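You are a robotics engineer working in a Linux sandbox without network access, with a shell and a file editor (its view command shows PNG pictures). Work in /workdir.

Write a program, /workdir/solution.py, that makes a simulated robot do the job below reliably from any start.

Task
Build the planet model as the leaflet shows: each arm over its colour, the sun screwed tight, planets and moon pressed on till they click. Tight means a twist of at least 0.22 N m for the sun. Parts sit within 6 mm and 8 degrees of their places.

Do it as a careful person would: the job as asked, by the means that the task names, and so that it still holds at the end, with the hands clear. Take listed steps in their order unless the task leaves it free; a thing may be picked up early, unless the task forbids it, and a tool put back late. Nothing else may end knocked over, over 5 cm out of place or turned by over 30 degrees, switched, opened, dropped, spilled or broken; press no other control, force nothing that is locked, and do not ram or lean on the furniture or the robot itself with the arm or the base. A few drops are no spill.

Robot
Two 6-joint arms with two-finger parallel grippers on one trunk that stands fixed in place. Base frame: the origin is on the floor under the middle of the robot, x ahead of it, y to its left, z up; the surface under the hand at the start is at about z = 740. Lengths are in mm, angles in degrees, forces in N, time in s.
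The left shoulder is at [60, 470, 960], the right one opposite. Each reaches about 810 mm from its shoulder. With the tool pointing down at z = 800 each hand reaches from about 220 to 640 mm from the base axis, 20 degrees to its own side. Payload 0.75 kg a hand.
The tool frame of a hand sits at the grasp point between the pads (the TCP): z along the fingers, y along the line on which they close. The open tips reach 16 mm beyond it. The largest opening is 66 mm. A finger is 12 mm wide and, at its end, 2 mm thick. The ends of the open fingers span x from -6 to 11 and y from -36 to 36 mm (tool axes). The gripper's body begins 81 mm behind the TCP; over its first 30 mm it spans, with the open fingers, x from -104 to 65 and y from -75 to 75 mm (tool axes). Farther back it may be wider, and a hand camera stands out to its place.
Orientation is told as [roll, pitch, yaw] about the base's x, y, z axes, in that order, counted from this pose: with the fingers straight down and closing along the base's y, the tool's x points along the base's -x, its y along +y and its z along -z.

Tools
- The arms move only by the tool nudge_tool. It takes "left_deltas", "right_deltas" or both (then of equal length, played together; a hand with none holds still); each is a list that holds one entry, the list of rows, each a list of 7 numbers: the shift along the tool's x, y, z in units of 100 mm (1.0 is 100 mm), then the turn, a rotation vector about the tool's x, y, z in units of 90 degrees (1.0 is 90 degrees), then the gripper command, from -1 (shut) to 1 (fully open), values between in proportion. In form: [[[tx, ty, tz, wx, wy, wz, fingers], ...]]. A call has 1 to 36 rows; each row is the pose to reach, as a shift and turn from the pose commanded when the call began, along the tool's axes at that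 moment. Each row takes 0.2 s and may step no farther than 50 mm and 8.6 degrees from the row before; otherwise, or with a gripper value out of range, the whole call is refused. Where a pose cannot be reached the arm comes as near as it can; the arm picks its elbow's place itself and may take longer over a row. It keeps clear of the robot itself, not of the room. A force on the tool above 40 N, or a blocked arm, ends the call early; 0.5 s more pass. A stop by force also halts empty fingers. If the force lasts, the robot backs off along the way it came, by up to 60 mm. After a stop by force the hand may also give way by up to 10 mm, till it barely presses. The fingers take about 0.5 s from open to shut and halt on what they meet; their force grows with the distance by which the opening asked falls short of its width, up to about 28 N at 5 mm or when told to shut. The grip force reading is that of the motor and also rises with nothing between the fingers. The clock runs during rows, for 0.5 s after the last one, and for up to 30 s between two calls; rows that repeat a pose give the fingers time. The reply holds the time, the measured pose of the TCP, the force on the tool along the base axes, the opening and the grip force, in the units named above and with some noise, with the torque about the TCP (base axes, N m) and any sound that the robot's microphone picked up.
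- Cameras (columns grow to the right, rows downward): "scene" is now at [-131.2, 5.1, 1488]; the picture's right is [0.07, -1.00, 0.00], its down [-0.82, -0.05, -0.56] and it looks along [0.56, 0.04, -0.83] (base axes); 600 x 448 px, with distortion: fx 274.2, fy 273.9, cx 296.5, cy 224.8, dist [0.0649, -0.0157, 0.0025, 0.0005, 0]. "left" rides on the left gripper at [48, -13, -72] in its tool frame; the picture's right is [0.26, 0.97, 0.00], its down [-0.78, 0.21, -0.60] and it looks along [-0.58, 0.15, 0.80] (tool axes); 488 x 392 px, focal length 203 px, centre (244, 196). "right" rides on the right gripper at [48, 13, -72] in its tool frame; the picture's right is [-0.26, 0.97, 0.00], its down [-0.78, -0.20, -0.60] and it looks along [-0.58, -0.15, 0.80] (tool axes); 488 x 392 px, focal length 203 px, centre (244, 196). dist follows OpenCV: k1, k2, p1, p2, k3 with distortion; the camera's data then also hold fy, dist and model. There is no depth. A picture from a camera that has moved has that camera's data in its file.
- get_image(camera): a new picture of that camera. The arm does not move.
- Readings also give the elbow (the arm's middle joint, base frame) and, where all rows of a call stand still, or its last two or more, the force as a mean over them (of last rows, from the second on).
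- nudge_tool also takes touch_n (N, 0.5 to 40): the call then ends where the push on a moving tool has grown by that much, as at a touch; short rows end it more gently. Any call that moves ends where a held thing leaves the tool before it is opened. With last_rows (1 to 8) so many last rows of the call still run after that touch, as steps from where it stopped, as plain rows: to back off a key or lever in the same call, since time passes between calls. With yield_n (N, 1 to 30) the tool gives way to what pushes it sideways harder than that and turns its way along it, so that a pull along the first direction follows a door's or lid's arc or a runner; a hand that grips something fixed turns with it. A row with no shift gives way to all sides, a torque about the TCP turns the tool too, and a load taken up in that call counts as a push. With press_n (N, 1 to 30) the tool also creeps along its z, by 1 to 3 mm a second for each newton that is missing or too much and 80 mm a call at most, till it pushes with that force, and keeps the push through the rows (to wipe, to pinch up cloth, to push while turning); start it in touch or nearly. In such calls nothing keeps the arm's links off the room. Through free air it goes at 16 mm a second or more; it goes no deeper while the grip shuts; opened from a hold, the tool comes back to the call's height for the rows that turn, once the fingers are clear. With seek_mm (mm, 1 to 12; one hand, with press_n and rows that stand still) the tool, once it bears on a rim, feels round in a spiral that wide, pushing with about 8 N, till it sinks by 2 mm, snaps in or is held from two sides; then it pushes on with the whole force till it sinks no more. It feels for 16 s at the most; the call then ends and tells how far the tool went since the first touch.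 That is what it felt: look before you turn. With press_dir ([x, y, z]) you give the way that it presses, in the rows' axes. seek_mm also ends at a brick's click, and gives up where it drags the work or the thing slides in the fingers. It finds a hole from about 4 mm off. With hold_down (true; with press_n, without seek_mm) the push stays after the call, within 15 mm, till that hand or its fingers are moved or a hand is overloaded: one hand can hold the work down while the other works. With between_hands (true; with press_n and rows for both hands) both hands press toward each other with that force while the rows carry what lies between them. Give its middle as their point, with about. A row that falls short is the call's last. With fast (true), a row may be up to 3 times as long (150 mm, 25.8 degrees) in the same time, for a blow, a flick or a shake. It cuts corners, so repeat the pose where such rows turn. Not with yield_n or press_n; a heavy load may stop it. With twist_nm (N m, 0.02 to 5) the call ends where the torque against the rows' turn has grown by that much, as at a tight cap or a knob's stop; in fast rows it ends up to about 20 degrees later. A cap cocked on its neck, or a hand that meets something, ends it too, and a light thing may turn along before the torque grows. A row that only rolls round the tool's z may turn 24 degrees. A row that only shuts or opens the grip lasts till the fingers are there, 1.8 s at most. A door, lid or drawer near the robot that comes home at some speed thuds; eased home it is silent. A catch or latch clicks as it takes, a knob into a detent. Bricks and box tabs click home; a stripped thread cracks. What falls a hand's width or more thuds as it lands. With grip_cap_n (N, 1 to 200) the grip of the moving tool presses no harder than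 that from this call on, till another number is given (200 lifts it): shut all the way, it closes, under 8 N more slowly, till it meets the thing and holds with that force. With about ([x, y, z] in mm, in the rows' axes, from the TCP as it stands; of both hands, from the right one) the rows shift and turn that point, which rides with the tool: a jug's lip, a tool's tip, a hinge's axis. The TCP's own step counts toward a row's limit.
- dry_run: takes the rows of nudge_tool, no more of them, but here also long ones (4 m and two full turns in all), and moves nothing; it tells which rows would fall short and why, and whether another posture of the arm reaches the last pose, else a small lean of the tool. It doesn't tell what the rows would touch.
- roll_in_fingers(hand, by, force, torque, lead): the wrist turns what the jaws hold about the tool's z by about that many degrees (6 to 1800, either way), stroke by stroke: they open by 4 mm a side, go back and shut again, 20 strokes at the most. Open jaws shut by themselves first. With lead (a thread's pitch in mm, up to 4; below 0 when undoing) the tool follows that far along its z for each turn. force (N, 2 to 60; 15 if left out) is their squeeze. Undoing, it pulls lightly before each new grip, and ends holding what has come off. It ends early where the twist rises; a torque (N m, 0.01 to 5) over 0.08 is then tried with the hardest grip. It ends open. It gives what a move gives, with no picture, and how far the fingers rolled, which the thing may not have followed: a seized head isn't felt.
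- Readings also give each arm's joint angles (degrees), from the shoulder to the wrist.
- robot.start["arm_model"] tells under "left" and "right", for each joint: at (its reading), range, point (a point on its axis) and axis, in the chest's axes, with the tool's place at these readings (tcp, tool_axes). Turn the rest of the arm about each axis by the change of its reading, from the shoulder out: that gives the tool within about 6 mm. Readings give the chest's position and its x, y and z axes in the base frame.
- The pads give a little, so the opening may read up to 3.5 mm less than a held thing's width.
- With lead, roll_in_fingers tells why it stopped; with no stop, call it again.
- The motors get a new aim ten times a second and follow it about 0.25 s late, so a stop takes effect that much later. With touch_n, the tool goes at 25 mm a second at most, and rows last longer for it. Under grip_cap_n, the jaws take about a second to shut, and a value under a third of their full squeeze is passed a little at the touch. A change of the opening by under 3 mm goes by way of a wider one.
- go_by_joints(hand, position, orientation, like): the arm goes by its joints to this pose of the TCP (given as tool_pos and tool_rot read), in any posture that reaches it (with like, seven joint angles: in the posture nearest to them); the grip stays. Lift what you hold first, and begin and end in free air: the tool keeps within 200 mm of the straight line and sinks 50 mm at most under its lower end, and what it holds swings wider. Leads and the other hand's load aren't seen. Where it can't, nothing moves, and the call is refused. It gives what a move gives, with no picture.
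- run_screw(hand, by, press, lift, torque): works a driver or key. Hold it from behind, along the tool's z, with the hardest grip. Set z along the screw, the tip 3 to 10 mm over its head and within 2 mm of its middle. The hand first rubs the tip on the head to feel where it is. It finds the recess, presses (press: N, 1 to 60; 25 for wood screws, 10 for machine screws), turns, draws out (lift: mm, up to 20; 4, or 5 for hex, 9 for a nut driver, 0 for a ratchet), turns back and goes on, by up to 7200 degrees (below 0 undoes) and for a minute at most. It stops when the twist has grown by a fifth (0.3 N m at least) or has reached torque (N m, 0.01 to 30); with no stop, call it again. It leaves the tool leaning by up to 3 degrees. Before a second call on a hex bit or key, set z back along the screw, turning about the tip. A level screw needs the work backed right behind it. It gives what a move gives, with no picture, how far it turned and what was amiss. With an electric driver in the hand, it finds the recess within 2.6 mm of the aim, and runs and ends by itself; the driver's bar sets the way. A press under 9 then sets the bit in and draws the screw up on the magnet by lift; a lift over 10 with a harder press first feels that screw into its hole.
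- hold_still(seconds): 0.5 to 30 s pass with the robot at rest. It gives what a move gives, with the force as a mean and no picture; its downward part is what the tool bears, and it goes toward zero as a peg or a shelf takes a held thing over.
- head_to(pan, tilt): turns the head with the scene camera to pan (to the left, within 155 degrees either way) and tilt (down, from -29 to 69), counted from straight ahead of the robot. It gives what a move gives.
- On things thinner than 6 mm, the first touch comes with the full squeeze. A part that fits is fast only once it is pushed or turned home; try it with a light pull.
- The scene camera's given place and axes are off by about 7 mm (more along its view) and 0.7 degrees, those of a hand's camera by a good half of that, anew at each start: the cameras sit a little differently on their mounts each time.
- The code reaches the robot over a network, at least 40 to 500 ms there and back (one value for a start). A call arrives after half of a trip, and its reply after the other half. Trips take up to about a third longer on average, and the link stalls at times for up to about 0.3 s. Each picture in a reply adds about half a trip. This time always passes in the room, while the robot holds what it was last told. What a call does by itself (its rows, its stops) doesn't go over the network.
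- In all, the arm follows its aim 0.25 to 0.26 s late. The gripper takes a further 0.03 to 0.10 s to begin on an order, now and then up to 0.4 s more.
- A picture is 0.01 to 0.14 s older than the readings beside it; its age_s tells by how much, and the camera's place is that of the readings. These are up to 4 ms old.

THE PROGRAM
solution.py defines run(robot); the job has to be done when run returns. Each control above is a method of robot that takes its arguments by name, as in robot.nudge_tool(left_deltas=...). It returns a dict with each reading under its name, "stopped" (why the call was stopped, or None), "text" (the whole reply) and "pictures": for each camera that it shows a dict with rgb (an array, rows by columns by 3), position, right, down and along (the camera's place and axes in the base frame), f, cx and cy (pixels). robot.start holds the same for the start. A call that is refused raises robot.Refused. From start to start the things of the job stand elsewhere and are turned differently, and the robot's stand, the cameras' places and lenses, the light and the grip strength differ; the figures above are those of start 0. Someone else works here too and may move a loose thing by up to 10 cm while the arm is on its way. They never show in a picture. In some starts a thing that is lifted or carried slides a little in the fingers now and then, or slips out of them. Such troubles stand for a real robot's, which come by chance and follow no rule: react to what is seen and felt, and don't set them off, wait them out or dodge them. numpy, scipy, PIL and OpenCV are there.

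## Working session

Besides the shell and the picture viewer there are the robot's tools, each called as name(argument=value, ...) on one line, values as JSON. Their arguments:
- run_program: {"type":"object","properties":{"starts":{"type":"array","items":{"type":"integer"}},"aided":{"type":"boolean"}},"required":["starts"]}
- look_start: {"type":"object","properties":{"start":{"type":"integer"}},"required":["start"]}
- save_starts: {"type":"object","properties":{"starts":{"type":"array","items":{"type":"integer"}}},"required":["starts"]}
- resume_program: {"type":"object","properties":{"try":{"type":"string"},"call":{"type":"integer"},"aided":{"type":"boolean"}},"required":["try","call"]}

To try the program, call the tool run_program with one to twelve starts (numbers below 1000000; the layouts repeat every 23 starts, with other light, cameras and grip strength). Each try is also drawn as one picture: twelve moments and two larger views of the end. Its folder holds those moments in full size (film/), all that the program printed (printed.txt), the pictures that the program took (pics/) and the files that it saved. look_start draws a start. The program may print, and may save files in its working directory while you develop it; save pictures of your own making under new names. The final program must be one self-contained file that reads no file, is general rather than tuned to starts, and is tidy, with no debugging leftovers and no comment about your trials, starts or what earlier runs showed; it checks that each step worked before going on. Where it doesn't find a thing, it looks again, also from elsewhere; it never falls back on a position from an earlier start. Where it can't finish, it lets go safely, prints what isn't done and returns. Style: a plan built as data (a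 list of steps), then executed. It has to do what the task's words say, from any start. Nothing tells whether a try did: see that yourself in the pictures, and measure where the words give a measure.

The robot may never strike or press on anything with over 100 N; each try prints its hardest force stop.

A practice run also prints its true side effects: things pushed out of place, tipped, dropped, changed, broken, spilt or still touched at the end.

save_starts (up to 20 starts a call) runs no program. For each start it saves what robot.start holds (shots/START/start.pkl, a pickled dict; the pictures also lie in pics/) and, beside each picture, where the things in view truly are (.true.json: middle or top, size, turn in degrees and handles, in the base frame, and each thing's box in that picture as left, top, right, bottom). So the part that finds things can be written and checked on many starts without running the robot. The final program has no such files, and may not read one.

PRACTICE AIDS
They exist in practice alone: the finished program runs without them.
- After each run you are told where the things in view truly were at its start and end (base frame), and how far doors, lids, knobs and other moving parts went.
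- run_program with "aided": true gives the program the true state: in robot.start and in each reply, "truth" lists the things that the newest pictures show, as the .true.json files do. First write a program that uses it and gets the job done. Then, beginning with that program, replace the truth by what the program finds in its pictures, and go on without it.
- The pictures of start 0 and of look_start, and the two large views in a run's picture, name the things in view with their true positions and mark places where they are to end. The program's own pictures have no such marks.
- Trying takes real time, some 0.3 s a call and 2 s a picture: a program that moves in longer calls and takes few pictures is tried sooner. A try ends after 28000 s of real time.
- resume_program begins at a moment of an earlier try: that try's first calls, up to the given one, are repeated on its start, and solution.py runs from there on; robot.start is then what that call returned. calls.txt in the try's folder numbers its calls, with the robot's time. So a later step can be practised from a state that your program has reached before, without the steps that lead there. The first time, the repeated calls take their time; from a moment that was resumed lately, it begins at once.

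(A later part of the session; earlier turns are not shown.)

View /workdir/v/lay0.png

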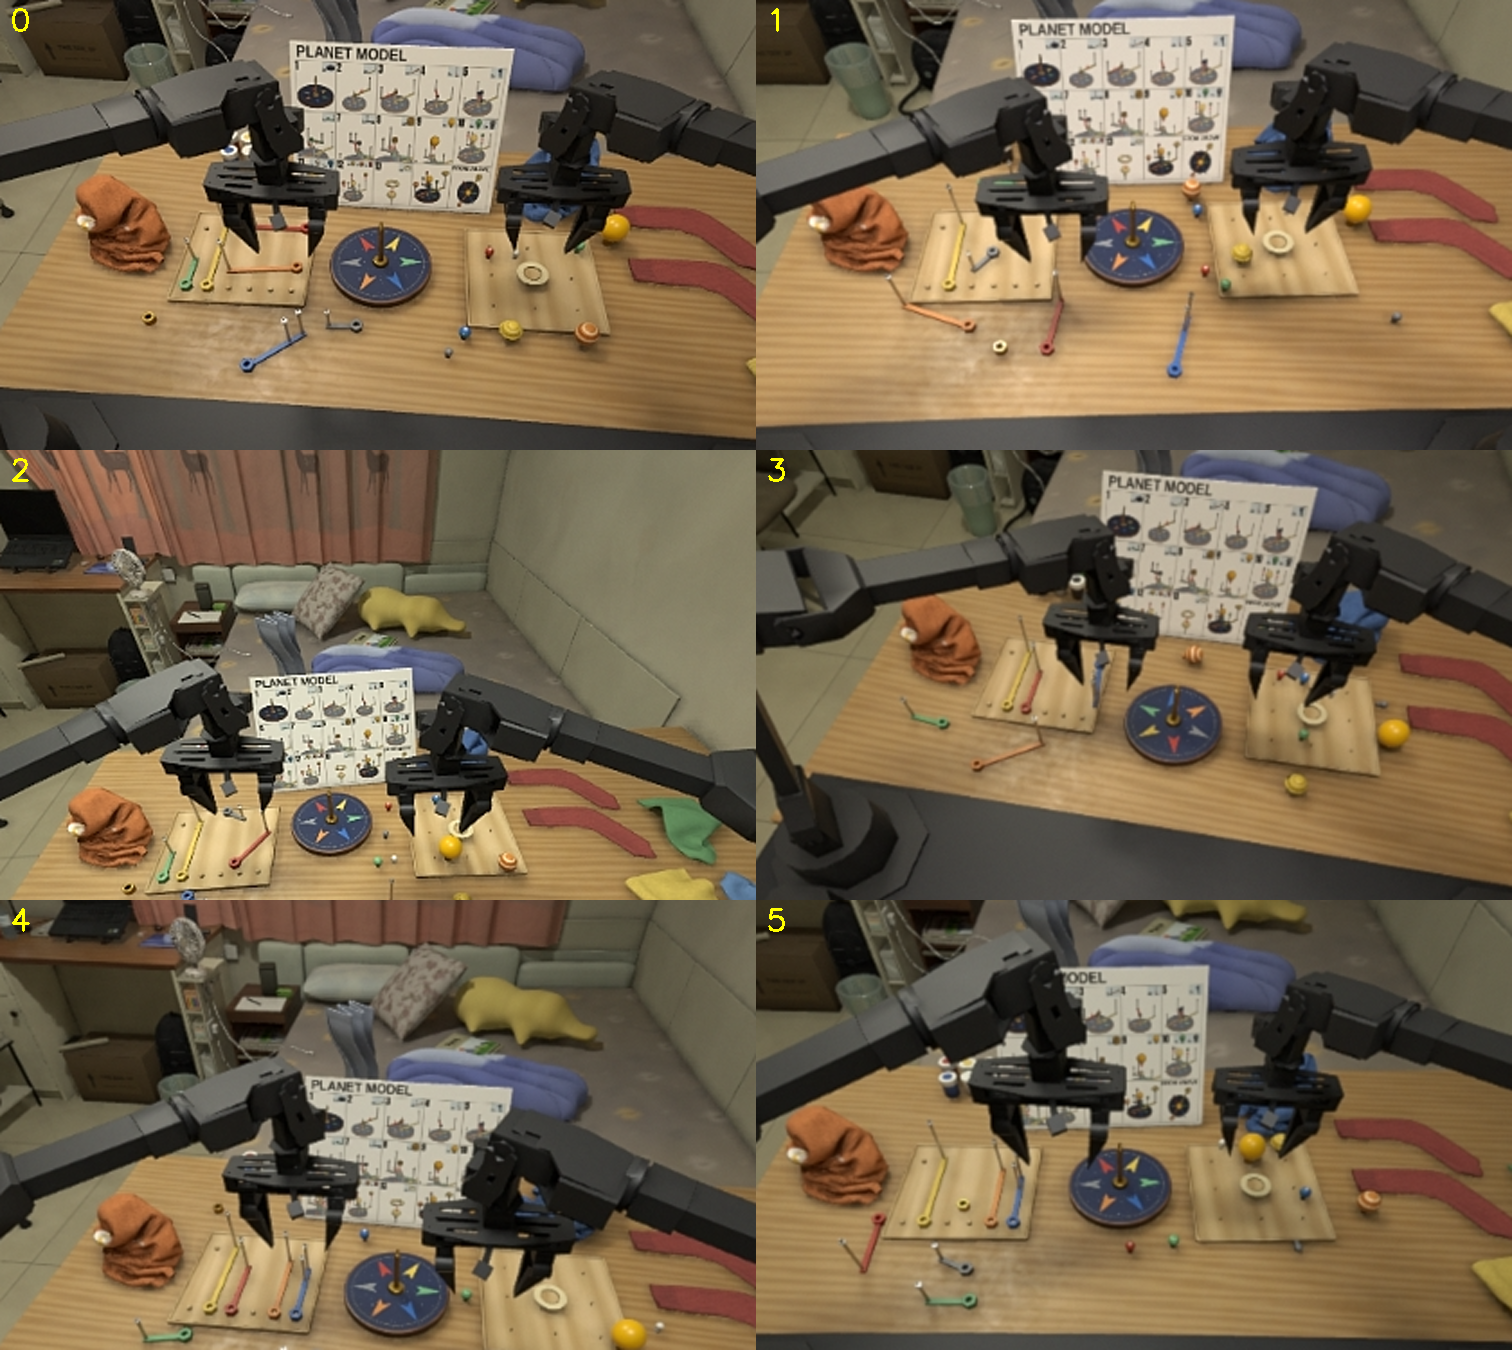

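View /workdir/v/lay1.png

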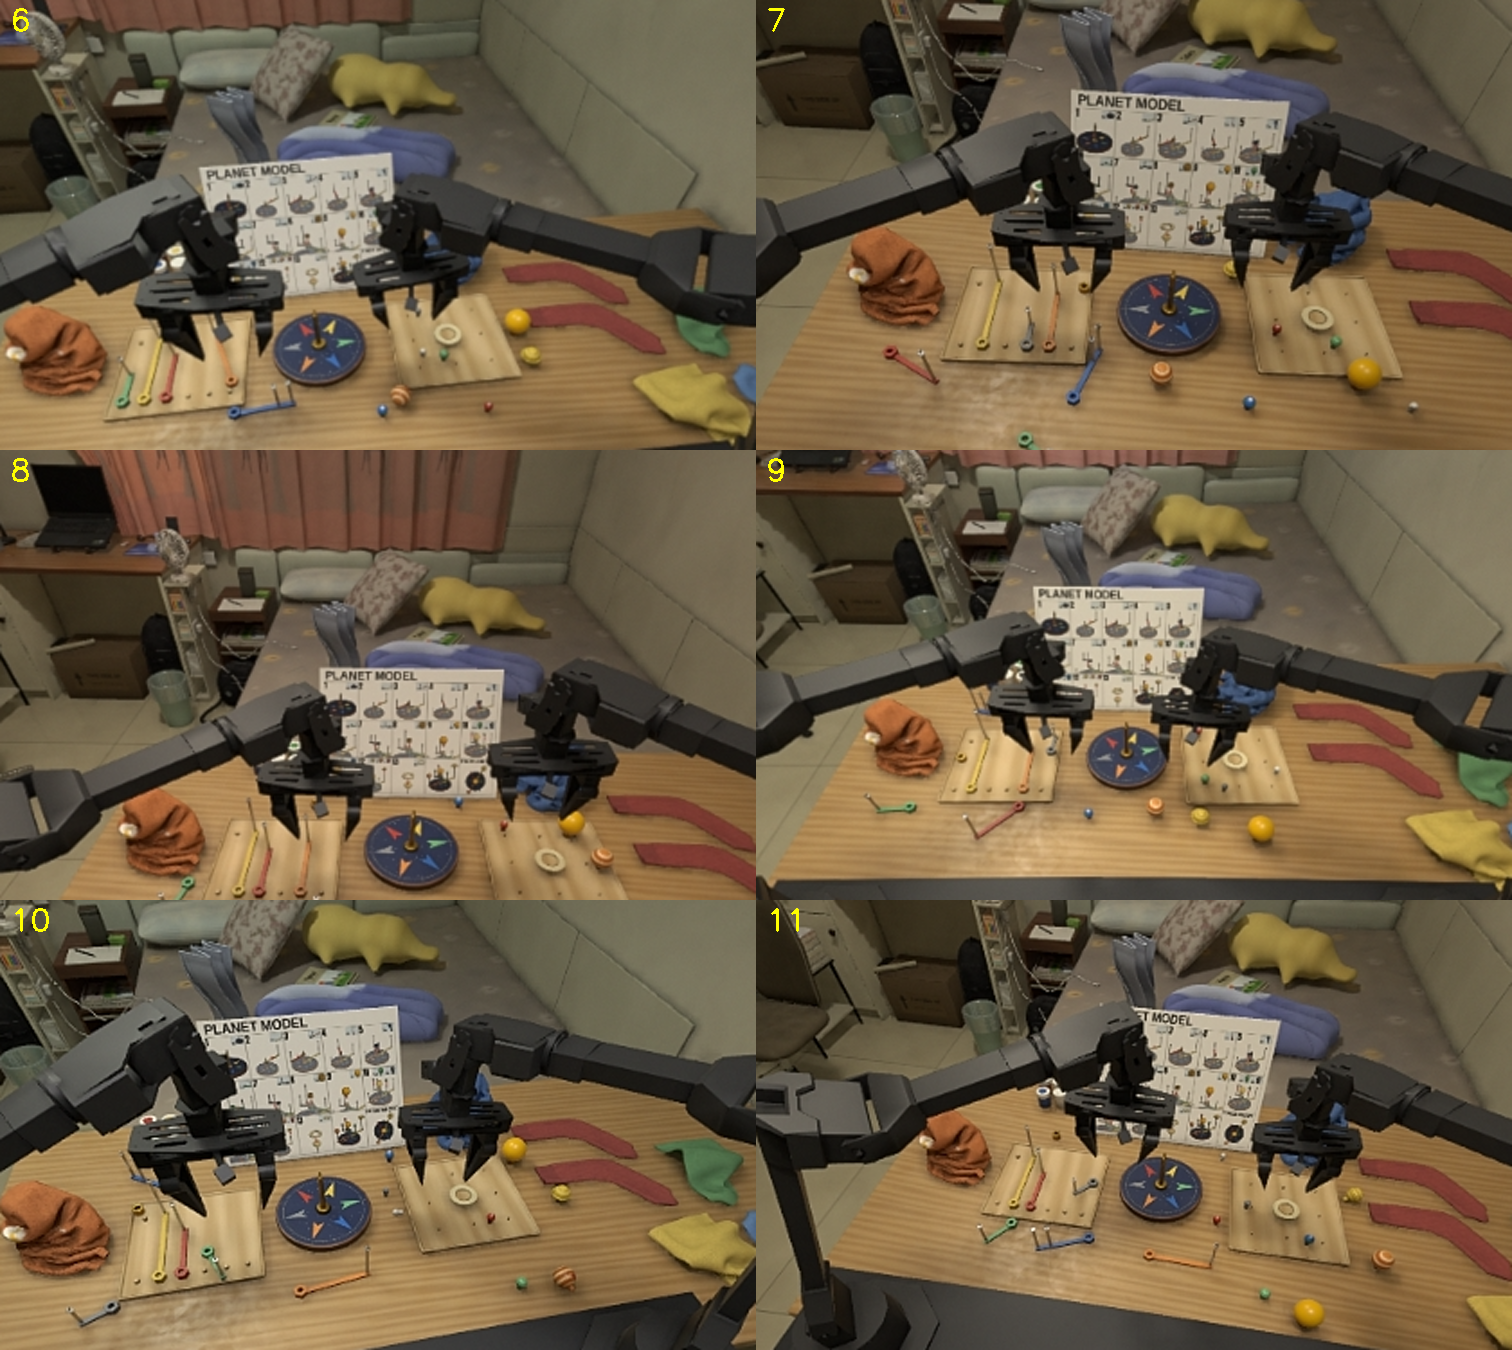

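```bash
cd /workdir; mkdir -p dev; cat > dev/base0.py <<'E'
import numpy as np, cv2, pickle, time
from scipy.spatial.transform import Rotation as Rot
R0=np.diag([-1.,1,-1])
def rpy(r,p,y): return Rot.from_euler('xyz',[r,p,y],degrees=True).as_matrix()@R0
class H:
    def __init__(s,robot,name):
        s.robot=robot;s.n=name;s.r=robot.start
        s.p,s.R=s.meas();s.g=1.0
    def meas(s):
        return np.array(s.r[s.n+'_tool_pos']),rpy(*s.r[s.n+'_tool_rot'])
    def go(s,p=None,R=None,g=None,step=40,ang=8,hold=0,**kw):
        p=s.p if p is None else np.array(p,float);R=s.R if R is None else R
        if g is not None:s.g=g
        d=s.R.T@(p-s.p);w=Rot.from_matrix(s.R.T@R).as_rotvec(degrees=True)
        n=max(1,int(np.ceil(max(np.linalg.norm(d)/step,np.linalg.norm(w)/ang))))
        rows=[[*(d*k/n/100),*(w*k/n/90),s.g] for k in range(1,n+1)]
        rows+=[rows[-1]]*hold
        rows=[[float(x) for x in r] for r in rows]
        s.r=s.robot.nudge_tool(**{s.n+'_deltas':[rows]},**kw)
        s.p,s.R=p,R
        mp,mR=s.meas()
        print(s.n,'t',s.r['clock'],'cmd',p.round(1),'err',(mp-p).round(1),'rot',Rot.from_matrix(mR@R.T).as_rotvec(degrees=True).round(1),'F',s.r[s.n+'_ft_force'],'w',s.r[s.n+'_gripper_width'],s.r['stopped'],list(s.r.get('pictures',{})))
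        return s.r
LOG=[]
def pic(robot,cam,tag,h=None):
    r=robot.get_image(camera=cam)
    p=r['pictures'][cam]
    LOG.append(dict(tag=tag,cam=cam,r=r,last=None if h is None else h.r))
    cv2.imwrite(f'my_{tag}.png',p['rgb'][...,::-1])
    pickle.dump(LOG,open('log.pkl','wb'))
    return r
E
cat dev/base0.py > solution.py; cat >> solution.py <<'E'
def run(robot):
    import os; print(os.getcwd(), os.listdir('.'))
    L=H(robot,'left');R=H(robot,'right')
    r=L.go([350,250,1020],rpy(0,0,0)); print(r['text']); print(r.keys())
    r=R.go([380,-250,1000],rpy(0,0,0))
    r=pic(robot,'scene','s0',R); print(r['text']); print(r.keys())
    # leaflet
    for i,(y,z) in enumerate([(130,960),(20,960),(130,900),(60,900)]):
        L.go([600,y,z],rpy(0,-45,0)); pic(robot,'left',f'leaf{i}',L)
    L.go([500,150,1000],rpy(0,0,0))
    L.go([527,41,900],rpy(0,0,0)); pic(robot,'left','post0',L)
    L.go([527,41,885],rpy(0,0,0)); pic(robot,'left','post1',L)
    L.go([470,41,890],rpy(0,-45,0)); pic(robot,'left','post2',L)
    L.go([381,97,900],rpy(0,0,0))
    L.go([381,97,820],rpy(0,0,0));pic(robot,'left','grey0',L)
    L.go([340,190,850],rpy(0,0,0));pic(robot,'left','blue0',L)
    L.go([370,452,850],rpy(0,0,0));
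    L.go([370,452,780],rpy(0,0,0));pic(robot,'left','collar0',L)
    L.go([350,350,1000],rpy(0,0,0));
    R.go([374,-119,800],rpy(0,0,0));pic(robot,'right','pl0',R)
    R.go([300,-140,800],rpy(0,-40,0));pic(robot,'right','pl1',R)
    R.go([380,-200,850],rpy(0,0,0))
    R.go([500,-250,800],rpy(0,0,0));pic(robot,'right','ring0',R)
    R.go([450,-230,810],rpy(0,-45,0));pic(robot,'right','ring1',R)
    R.go([560,-400,830],rpy(0,-45,0));pic(robot,'right','sun0',R)
    R.go([400,-300,1000],rpy(0,0,0))
E
```

```text
(no output)
```

run_program(starts=[0], aided=true)

```text
start 0: the program ran to its end; ended at 37 s after 39 calls; force stops 0; side effects: none; picture: runs/004_start0/film.png
truly, at the start (base frame, mm): star dial middle [527.0, 41.0, 802.0], turned -85.0 degrees; yellow arm middle [527.0, 367.0, 799.0], turned 1.0 degrees; orange arm middle [501.0, 266.0, 791.0], turned 97.0 degrees; red arm middle [616.0, 251.0, 791.0], turned 90.0 degrees; blue arm middle [320.0, 214.0, 780.0], turned -50.0 degrees; green arm middle [480.0, 406.0, 778.0], turned 1.0 degrees; grey arm middle [381.0, 97.0, 768.0], turned 92.0 degrees; planet ring middle [520.0, -250.0, 757.0], turned -90.0 degrees; brass collar middle [370.0, 452.0, 747.0], turned 51.0 degrees; yellow planet middle [381.0, -198.0, 761.0], turned -169.0 degrees; orange planet middle [379.0, -324.0, 764.0], turned -66.0 degrees; red planet middle [567.0, -171.0, 758.0], turned 145.0 degrees; blue planet middle [374.0, -119.0, 754.0], turned -28.0 degrees; white moon middle [569.0, -223.0, 756.0], turned 166.0 degrees; green planet middle [593.0, -346.0, 760.0], turned 19.0 degrees; grey planet middle [333.0, -90.0, 751.0], turned -16.0 degrees
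truly, at the end (base frame, mm): star dial middle [527.0, 41.0, 802.0], turned -85.0 degrees; yellow arm middle [527.0, 367.0, 799.0], turned 1.0 degrees; orange arm middle [501.0, 266.0, 791.0], turned 97.0 degrees; red arm middle [616.0, 251.0, 791.0], turned 90.0 degrees; blue arm middle [320.0, 214.0, 780.0], turned -50.0 degrees; green arm middle [480.0, 406.0, 778.0], turned 1.0 degrees; grey arm middle [381.0, 97.0, 768.0], turned 92.0 degrees; planet ring middle [520.0, -250.0, 757.0], turned -90.0 degrees; brass collar middle [370.0, 452.0, 747.0], turned 51.0 degrees; yellow planet middle [381.0, -198.0, 761.0], turned -169.0 degrees; orange planet middle [379.0, -324.0, 764.0], turned -66.0 degrees; red planet middle [567.0, -171.0, 758.0], turned 145.0 degrees; blue planet middle [374.0, -119.0, 754.0], turned -28.0 degrees; white moon middle [569.0, -223.0, 756.0], turned 166.0 degrees; green planet middle [593.0, -346.0, 760.0], turned 19.0 degrees; grey planet middle [333.0, -90.0, 751.0], turned -16.0 degrees
] err [ 1.3  4.3 -7. ] rot [-0.6  0.9 -0.1] F [4.4, 3.4, 1.6] w 66.0 None []
taken
dict_keys(['stopped', 'text', 'taken', 'truth', 'pictures'])
left t 4.4 cmd [600. 130. 960.] err [-6.5  4.8  2.8] rot [-0.   0.9  0.3] F [-5.2, 5.0, -1.1] w 66.1 None []
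left t 5.8 cmd [600.  20. 960.] err [-3.  16.2 -3. ] rot [ 0.4  0.6 -0.1] F [-2.9, 4.3, 0.7] w 66.1 None []
left t 7.4 cmd [600. 130. 900.] err [ -5.8  11.8 -21. ] rot [0.9 1.7 0. ] F [5.4, -4.1, -1.6] w 66.1 None []
left t 8.5 cmd [600.  60. 900.] err [ 0.9 17.3  4.4] rot [-0.1  0.2 -0.1] F [-6.5, 5.5, -0.5] w 66.1 None []
left t 10.4 cmd [ 500.  150. 1000.] err [  0.1  15.4 -21.9] rot [ 1.   1.5 -0.2] F [-0.3, 0.4, -2.5] w 66.1 None []
left t 11.4 cmd [527.  41. 900.] err [-15.8  76.6  50.5] rot [ 0.3  0.7 -0.1] F [-2.6, 1.8, 0.1] w 66.1 None []
left t 12.3 cmd [527.  41. 885.] err [-16.   75.1  31.7] rot [ 1.1  1.7 -0.1] F [8.2, -6.6, 0.6] w 66.1 None []
left t 14.2 cmd [470.  41. 890.] err [-15.2  74.6  38.3] rot [0.9 1.3 0.6] F [3.4, -5.3, -1.0] w 66.1 None []
left t 16.1 cmd [381.  97. 900.] err [-18.2  75.5  39.4] rot [ 1.2  0.7 -0. ] F [-0.9, 0.2, -2.9] w 66.1 None []
left t 17.1 cmd [381.  97. 820.] err [-14.9  71.7  62.9] rot [-0.7 -0.8 -0. ] F [1.8, -0.3, 2.2] w 66.1 None []
left t 18.4 cmd [340. 190. 850.] err [-14.8  71.7  45.8] rot [ 0.3  0.5 -0. ] F [3.1, -3.1, 0.0] w 66.1 None []
left t 20.4 cmd [370. 452. 850.] err [-19.7  69.5  51.4] rot [-0.9 -0.2 -0.1] F [-4.4, -0.1, -0.8] w 66.1 None []
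left t 21.4 cmd [370. 452. 780.] err [-15.5  71.2  55.6] rot [-0.9 -0.9  0.2] F [1.2, -0.8, 1.8] w 66.1 None []
left t 23.5 cmd [ 350.  350. 1000.] err [-21.6  74.   44.8] rot [-0.8  1.2  0.1] F [-0.4, 0.5, -2.7] w 66.1 None []
right t 25.3 cmd [ 374. -119.  800.] err [ 1. -4.  1.] rot [-0.2 -0.1 -0.1] F [-2.2, -3.7, 0.6] w 66.0 None []
right t 27.0 cmd [ 300. -140.  800.] err [ 1.2 -0.9 -6.1] rot [-0.8  0.6 -0.2] F [0.4, 4.0, -3.0] w 66.0 None []
right t 28.6 cmd [ 380. -200.  850.] err [-1.1  1.8  3.7] rot [ 0.3 -1.   0.4] F [-3.3, -2.7, 0.7] w 66.0 None []
right t 30.0 cmd [ 500. -250.  800.] err [-1.4  2.7  7.9] rot [ 0.4 -0.5  0.3] F [-5.1, -2.4, 0.2] w 66.0 None []
right t 31.9 cmd [ 450. -230.  810.] err [-0.6 -2.  -7.6] rot [-0.2  1.4 -0.6] F [3.6, 2.1, -3.0] w 66.0 None []
right t 33.9 cmd [ 560. -400.  830.] err [-2.8  2.1 -2.6] rot [ 0.4  0.6 -0.1] F [-2.2, 0.0, 0.7] w 66.0 None []
right t 36.5 cmd [ 400. -300. 1000.] err [ 1.6 -1.  -8. ] rot [-0.4  0.9  0.3] F [-0.7, 0.3, -2.2] w 66.0 None []
```

```bash
cd /workdir/runs/004_start0; ls . pics film; head -c 2500 printed.txt; head -30 calls.txt | cut -c1-250; python3 - <<'E'
import pickle
L=pickle.load(open('log.pkl','rb'))
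for l in L[1:7]:
    print(l['tag'], l['last']['text'][:300].replace('\n',' | '))
print(L[1]['r'].keys(), L[1]['r']['text'], L[1]['r']['taken'], L[1]['last'].keys())
print([l['last']['text'][-400:] for l in L[5:6]])
E
```

```text
.:
calls.txt
film
film.png
log.pkl
my_blue0.png
my_collar0.png
my_grey0.png
my_leaf0.png
my_leaf1.png
my_leaf2.png
my_leaf3.png
my_pl0.png
my_pl1.png
my_post0.png
my_post1.png
my_post2.png
my_ring0.png
my_ring1.png
my_s0.png
my_sun0.png
pics
printed.txt
solution.py

film:
00_0s.png
01_2s.png
02_2s.png
03_7s.png
04_14s.png
05_14s.png
06_20s.png
07_20s.png
08_27s.png
09_34s.png
10_34s.png
11_37s.png

pics:
000_left.json
000_left.png
000_right.json
000_right.png
000_scene.json
000_scene.png
003_scene.json
003_scene.png
005_left.json
005_left.png
007_left.json
007_left.png
010_left.json
010_left.png
012_left.json
012_left.png
015_left.json
015_left.png
017_left.json
017_left.png
020_left.json
020_left.png
023_left.json
023_left.png
025_left.json
025_left.png
029_left.json
029_left.png
032_right.json
032_right.png
035_right.json
035_right.png
038_right.json
038_right.png
040_right.json
040_right.png
043_right.json
043_right.png
/workdir/runs/004_start0 ['.link', 'solution.py', 'printed.txt', 'pics']
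left t 1.2 cmd [ 350.  250. 1020.] err [-1.  -2.8 -5.5] rot [ 0.6  0.9 -0. ] F [4.3, -3.8, 1.6] w 66.1 None []
clock: 1.2
left_tool_pos: [349.0, 247.2, 1014.5]
left_tool_rot: [0.6, 0.9, 0.0]
left_ft_force: [4.3, -3.8, 1.6]
left_torque: [0.1, 0.12, 0.0]
left_gripper_width: 66.1
left_grasp_force: 0.0
left_joint angles: [37.6, 2.4, 0.0, 95.9, 0.1, 82.9, 37.5]
left_elbow: [117.1, 424.1, 1255.5]
right_tool_pos: [374.8, -185.3, 986.9]
right_tool_rot: [-0.3, 0.4, 0.0]
right_ft_force: [1.1, 0.5, 0.6]
right_torque: [-0.15, 0.07, 0.02]
right_gripper_width: 66.0
right_grasp_force: 0.1
right_joint angles: [42.1, 14.0, 0.0, 85.5, 0.1, 81.0, 42.0]
right_elbow: [154.7, -383.3, 1235.8]
left joints allow a turn about the tool's z of: [210.0, -130.0]
chest position: [0.0, -0.0, 960.1]
chest axes: [[1.0, 0.0, 0.0], [0.0, 1.0, 0.0], [0.0, 0.0, 1.0]]
head pan, tilt: [3.8, 55.7]
dict_keys(['stopped', 'text', 'clock', 'left_tool_pos', 'left_tool_rot', 'left_ft_force', 'left_torque', 'left_gripper_width', 'left_grasp_force', 'left_joint angles', 'left_elbow', 'right_tool_pos', 'right_tool_rot', 'right_ft_force', 'right_torque', 'right_gripper_width', 'right_grasp_force', 'right_joint angles', 'right_elbow', "left joints allow a turn about the tool's z of", 'chest position', 'chest axes', 'head pan, tilt', 'truth', 'pictures'])
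right t 2.1 cmd [ 380. -250. 1000.] err [ 1.3  4.3 -7. ] rot [-0.6  0.9 -0.1] F [4.4, 3.4, 1.6] w 66.0 None []
taken
dict_keys(['stopped', 'text', 'taken', 'truth', 'pictures'])
left t 4.4 cmd [600. 130. 960.] err [-6.5  4.8  2.8] rot [-0.   0.9  0.3] F [-5.2, 5.0, -1.1] w 66.1 None []
left t 5.8 cmd [600.  20. 960.] err [-3.  16.2 -3. ] rot [ 0.4  0.6 -0.1] F [-2.9, 4.3, 0.7] w 66.1 None []
left t 7.4 cmd [600. 130. 900.] err [ -5.8  11.8 -21. ] rot [0.9 1.7 0. ] F [5.4, -4.1, -1.6] w 66.1 None []
left t 8.5 cmd [600.  60. 900.] err [ 0.9 17.3  4.4] rot [-0.1  0.2 -0.1] F [-6.5, 5.5, -0.5] w 66.1 None []
left t 10.4 cmd [ 500.  150. 1000.] err [  0.1  15.4 -21.9] rot [ 1.   1.5 -0.2] F [-0.3, 0.4, -2.5] w 66.1 None []
left t 11.4 cmd [527.  41. 900.] err [-15.8  76.6  50.5] rot [ 0.3  0.7 -0.1] F [-2.6, 1.8, 0.1] w 66.1 None []
left t 12.3 cmd [527.  41. 885.] err [-16.   75.1  31.7] rot [ 1.1  1.7 -0.1] F [8.2, -6.6, 0.6] w 66.1 None []
left t 14.2 cmd [470.  41. 890.] err [-15.2  74.6  38.3] rot [0.9 1.3 0.6] F [3.4, -5.3, -1.0] w 66.1 None []
left t 16.1 cmd [381.  97. 900.] err [-1 1.2 s nudge_tool
2 2.1 s nudge_tool
3 2.2 s get_image
4 4.4 s nudge_tool
5 4.5 s get_image
6 5.8 s nudge_tool
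7 5.9 s get_image
8 7.4 s nudge_tool
9 7.5 s get_image
10 8.5 s nudge_tool
11 8.6 s get_image
12 10.4 s nudge_tool
13 11.4 s nudge_tool
14 11.5 s get_image
15 12.3 s nudge_tool
16 12.4 s get_image
17 14.2 s nudge_tool
18 14.3 s get_image
19 16.1 s nudge_tool
20 17.1 s nudge_tool
21 17.1 s get_image
22 18.4 s nudge_tool
23 18.4 s get_image
24 20.4 s nudge_tool
25 21.4 s nudge_tool
26 21.5 s get_image
27 23.5 s nudge_tool
28 25.3 s nudge_tool
29 25.3 s get_image
30 27.0 s nudge_tool
leaf0 clock: 4.4 | left_tool_pos: [593.5, 134.8, 962.8] | left_tool_rot: [0.0, -44.1, 0.3] | left_ft_force: [-5.2, 5.0, -1.1] | left_torque: [0.06, 0.08, 0.05] | left_gripper_width: 66.1 | left_grasp_force: 0.1 | left_joint angles: [40.4, 36.0, 0.0, 65.9, -37.3, 48.4, 58.5] | left_elbow: [233.8, 323.9, 1167.7] | right_tool
leaf1 clock: 5.8 | left_tool_pos: [597.0, 36.2, 957.0] | left_tool_rot: [0.6, -44.4, -0.5] | left_ft_force: [-2.9, 4.3, 0.7] | left_torque: [0.01, -0.06, 0.0] | left_gripper_width: 66.1 | left_grasp_force: 0.1 | left_joint angles: [47.6, 63.0, 0.0, 16.2, -33.3, 71.0, 49.9] | left_elbow: [260.7, 253.0, 1041.7] | left hand o
leaf2 clock: 7.4 | left_tool_pos: [594.2, 141.8, 879.0] | left_tool_rot: [1.3, -43.3, -0.9] | left_ft_force: [5.4, -4.1, -1.6] | left_torque: [0.03, 0.05, 0.04] | left_gripper_width: 66.1 | left_grasp_force: 0.0 | left_joint angles: [39.8, 41.2, 0.0, 72.7, -44.5, 39.6, 67.8] | left_elbow: [245.5, 315.8, 1145.9] | right_too
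leaf3 clock: 8.5 | left_tool_pos: [600.9, 77.3, 904.4] | left_tool_rot: [-0.1, -44.8, 0.0] | left_ft_force: [-6.5, 5.5, -0.5] | left_torque: [0.02, -0.05, -0.01] | left_gripper_width: 66.1 | left_grasp_force: 0.2 | left_joint angles: [44.4, 49.6, 0.0, 52.5, -39.9, 50.1, 63.0] | left_elbow: [250.7, 282.3, 1110.6] | right_to
post0 clock: 11.4 | left_tool_pos: [511.2, 117.6, 950.5] | left_tool_rot: [0.3, 0.7, -0.1] | left_ft_force: [-2.6, 1.8, 0.1] | left_torque: [0.01, -0.03, 0.02] | left_gripper_width: 66.1 | left_grasp_force: 0.0 | left_joint angles: [37.9, 59.4, 0.0, 13.4, 0.2, 107.9, 37.8] | left_elbow: [290.1, 290.9, 1061.6] | left hand o
post1 clock: 12.3 | left_tool_pos: [511.0, 116.1, 916.7] | left_tool_rot: [1.1, 1.7, -0.1] | left_ft_force: [8.2, -6.6, 0.6] | left_torque: [0.02, 0.03, -0.01] | left_gripper_width: 66.1 | left_grasp_force: 0.0 | left_joint angles: [38.0, 56.7, 0.0, 25.5, 0.2, 100.0, 37.9] | left_elbow: [281.4, 295.6, 1074.8] | right_tool_
dict_keys(['stopped', 'text', 'taken', 'truth', 'pictures']) taken  dict_keys(['stopped', 'text', 'clock', 'left_tool_pos', 'left_tool_rot', 'left_ft_force', 'left_torque', 'left_gripper_width', 'left_grasp_force', 'left_joint angles', 'left_elbow', 'right_tool_pos', 'right_tool_rot', 'right_ft_force', 'right_torque', 'right_gripper_width', 'right_grasp_force', 'right_joint angles', 'right_elbow', "left joints allow a turn about the tool's z of", 'chest position', 'chest axes', 'head pan, tilt', 'truth', 'pictures'])
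["t_ft_force: [2.7, 2.6, -0.4]\nright_torque: [-0.03, 0.08, -0.02]\nright_gripper_width: 66.0\nright_grasp_force: 0.0\nright_joint angles: [34.7, 7.7, 0.0, 93.1, 0.0, 80.2, 34.8]\nright_elbow: [141.4, -413.9, 1247.7]\nleft joints allow a turn about the tool's z of: [210.0, -130.0]\nchest position: [0.0, -0.0, 960.1]\nchest axes: [[1.0, 0.0, 0.0], [0.0, 1.0, 0.0], [0.0, 0.0, 1.0]]\nhead pan, tilt: [3.8, 55.7]"]
```

```bash
cd /workdir; cat > mont.py <<'E'
import sys,cv2,numpy as np
# mont.py out cols scale rot files...
out,cols,s,rot=sys.argv[1],int(sys.argv[2]),float(sys.argv[3]),int(sys.argv[4])
ims=[]
for f in sys.argv[5:]:
    im=cv2.imread(f)
    if rot and im.shape[1]==488: im=cv2.rotate(im,cv2.ROTATE_180)
    im=cv2.resize(im,(int(488*s),int(392*s)),interpolation=cv2.INTER_CUBIC if s>1 else cv2.INTER_AREA)
    cv2.putText(im,f.split('/')[-1][:-4],(5,18),0,.55,(0,255,255),1,cv2.LINE_AA)
    ims.append(im)
while len(ims)%cols: ims.append(ims[0]*0)
cv2.imwrite(out,np.vstack([np.hstack(ims[i:i+cols]) for i in range(0,len(ims),cols)]))
E
python3 mont.py v/a.png 2 2 1 runs/004_start0/my_leaf?.png
```

```text
(no output)
```

View /workdir/v/a.png

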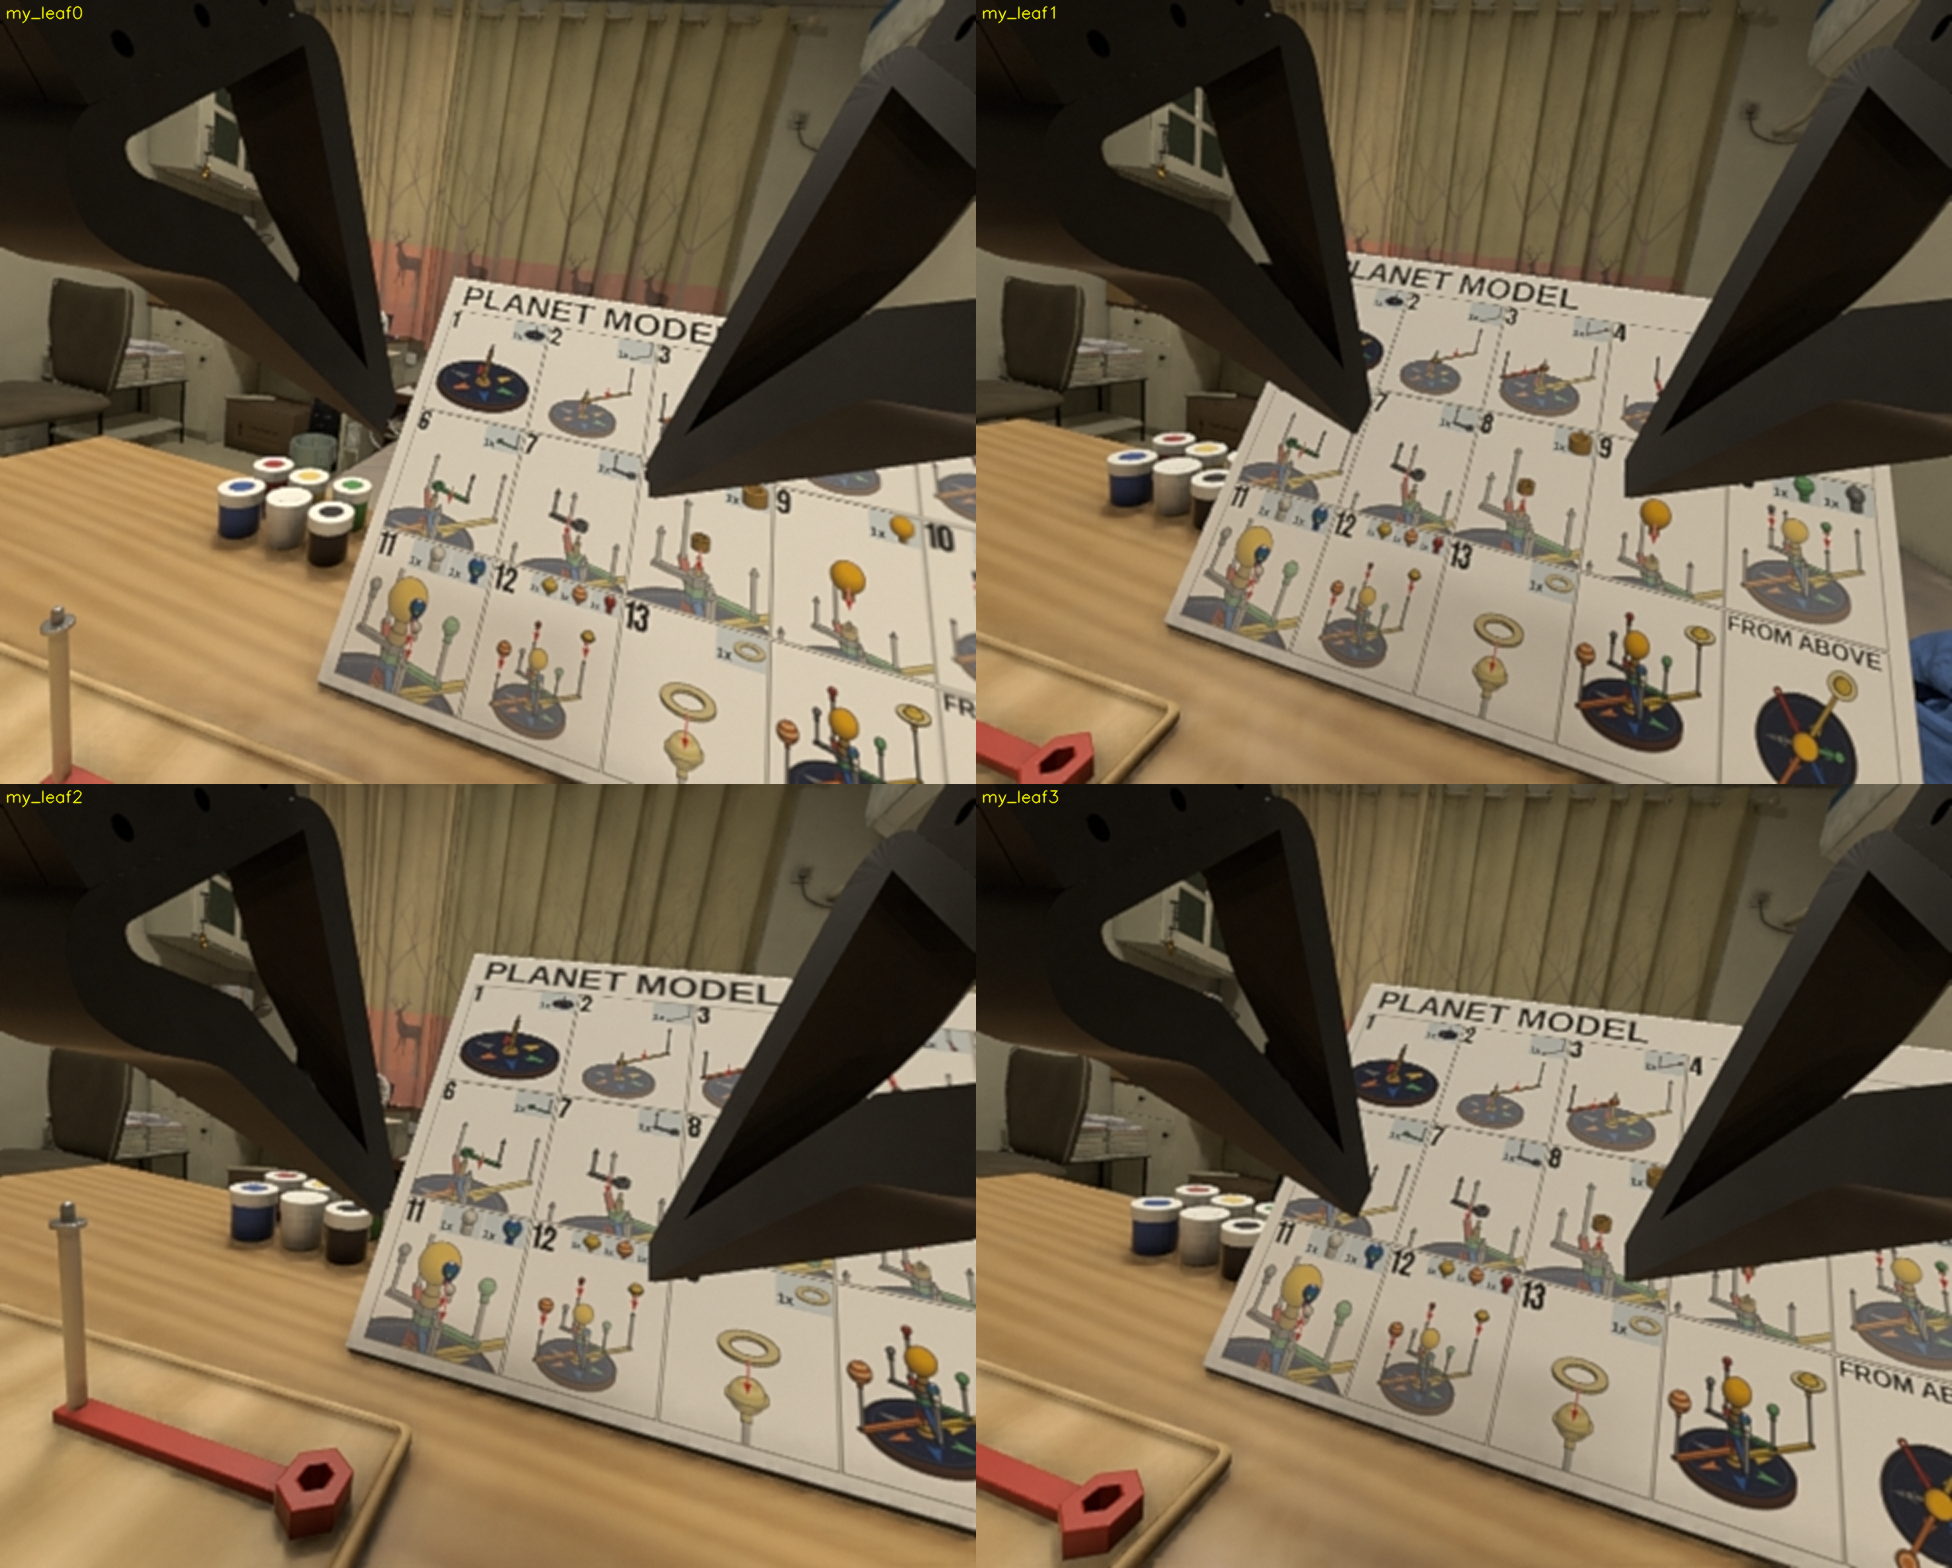

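```bash
cd /workdir; python3 mont.py v/a.png 3 1.1 1 runs/004_start0/my_{post1,grey0,collar0,pl0,pl1,ring0,ring1,sun0,blue0}.png; python3 - <<'E'
import pickle
L=pickle.load(open('/workdir/runs/004_start0/log.pkl','rb'))
for i in (2,5):
    print([x for x in L[i]['last']['text'].split('\n') if 'left hand' in x])
E
```

```text
['left hand out of reach, approached as far as the arm can: row 3 (row 3: the arm is stretched; short by 14.0 mm and 0.0 degrees)']
['left hand out of reach, approached as far as the arm can: row 2 (row 2: the arm is stretched; short by 5.0 mm and 0.0 degrees)']
```

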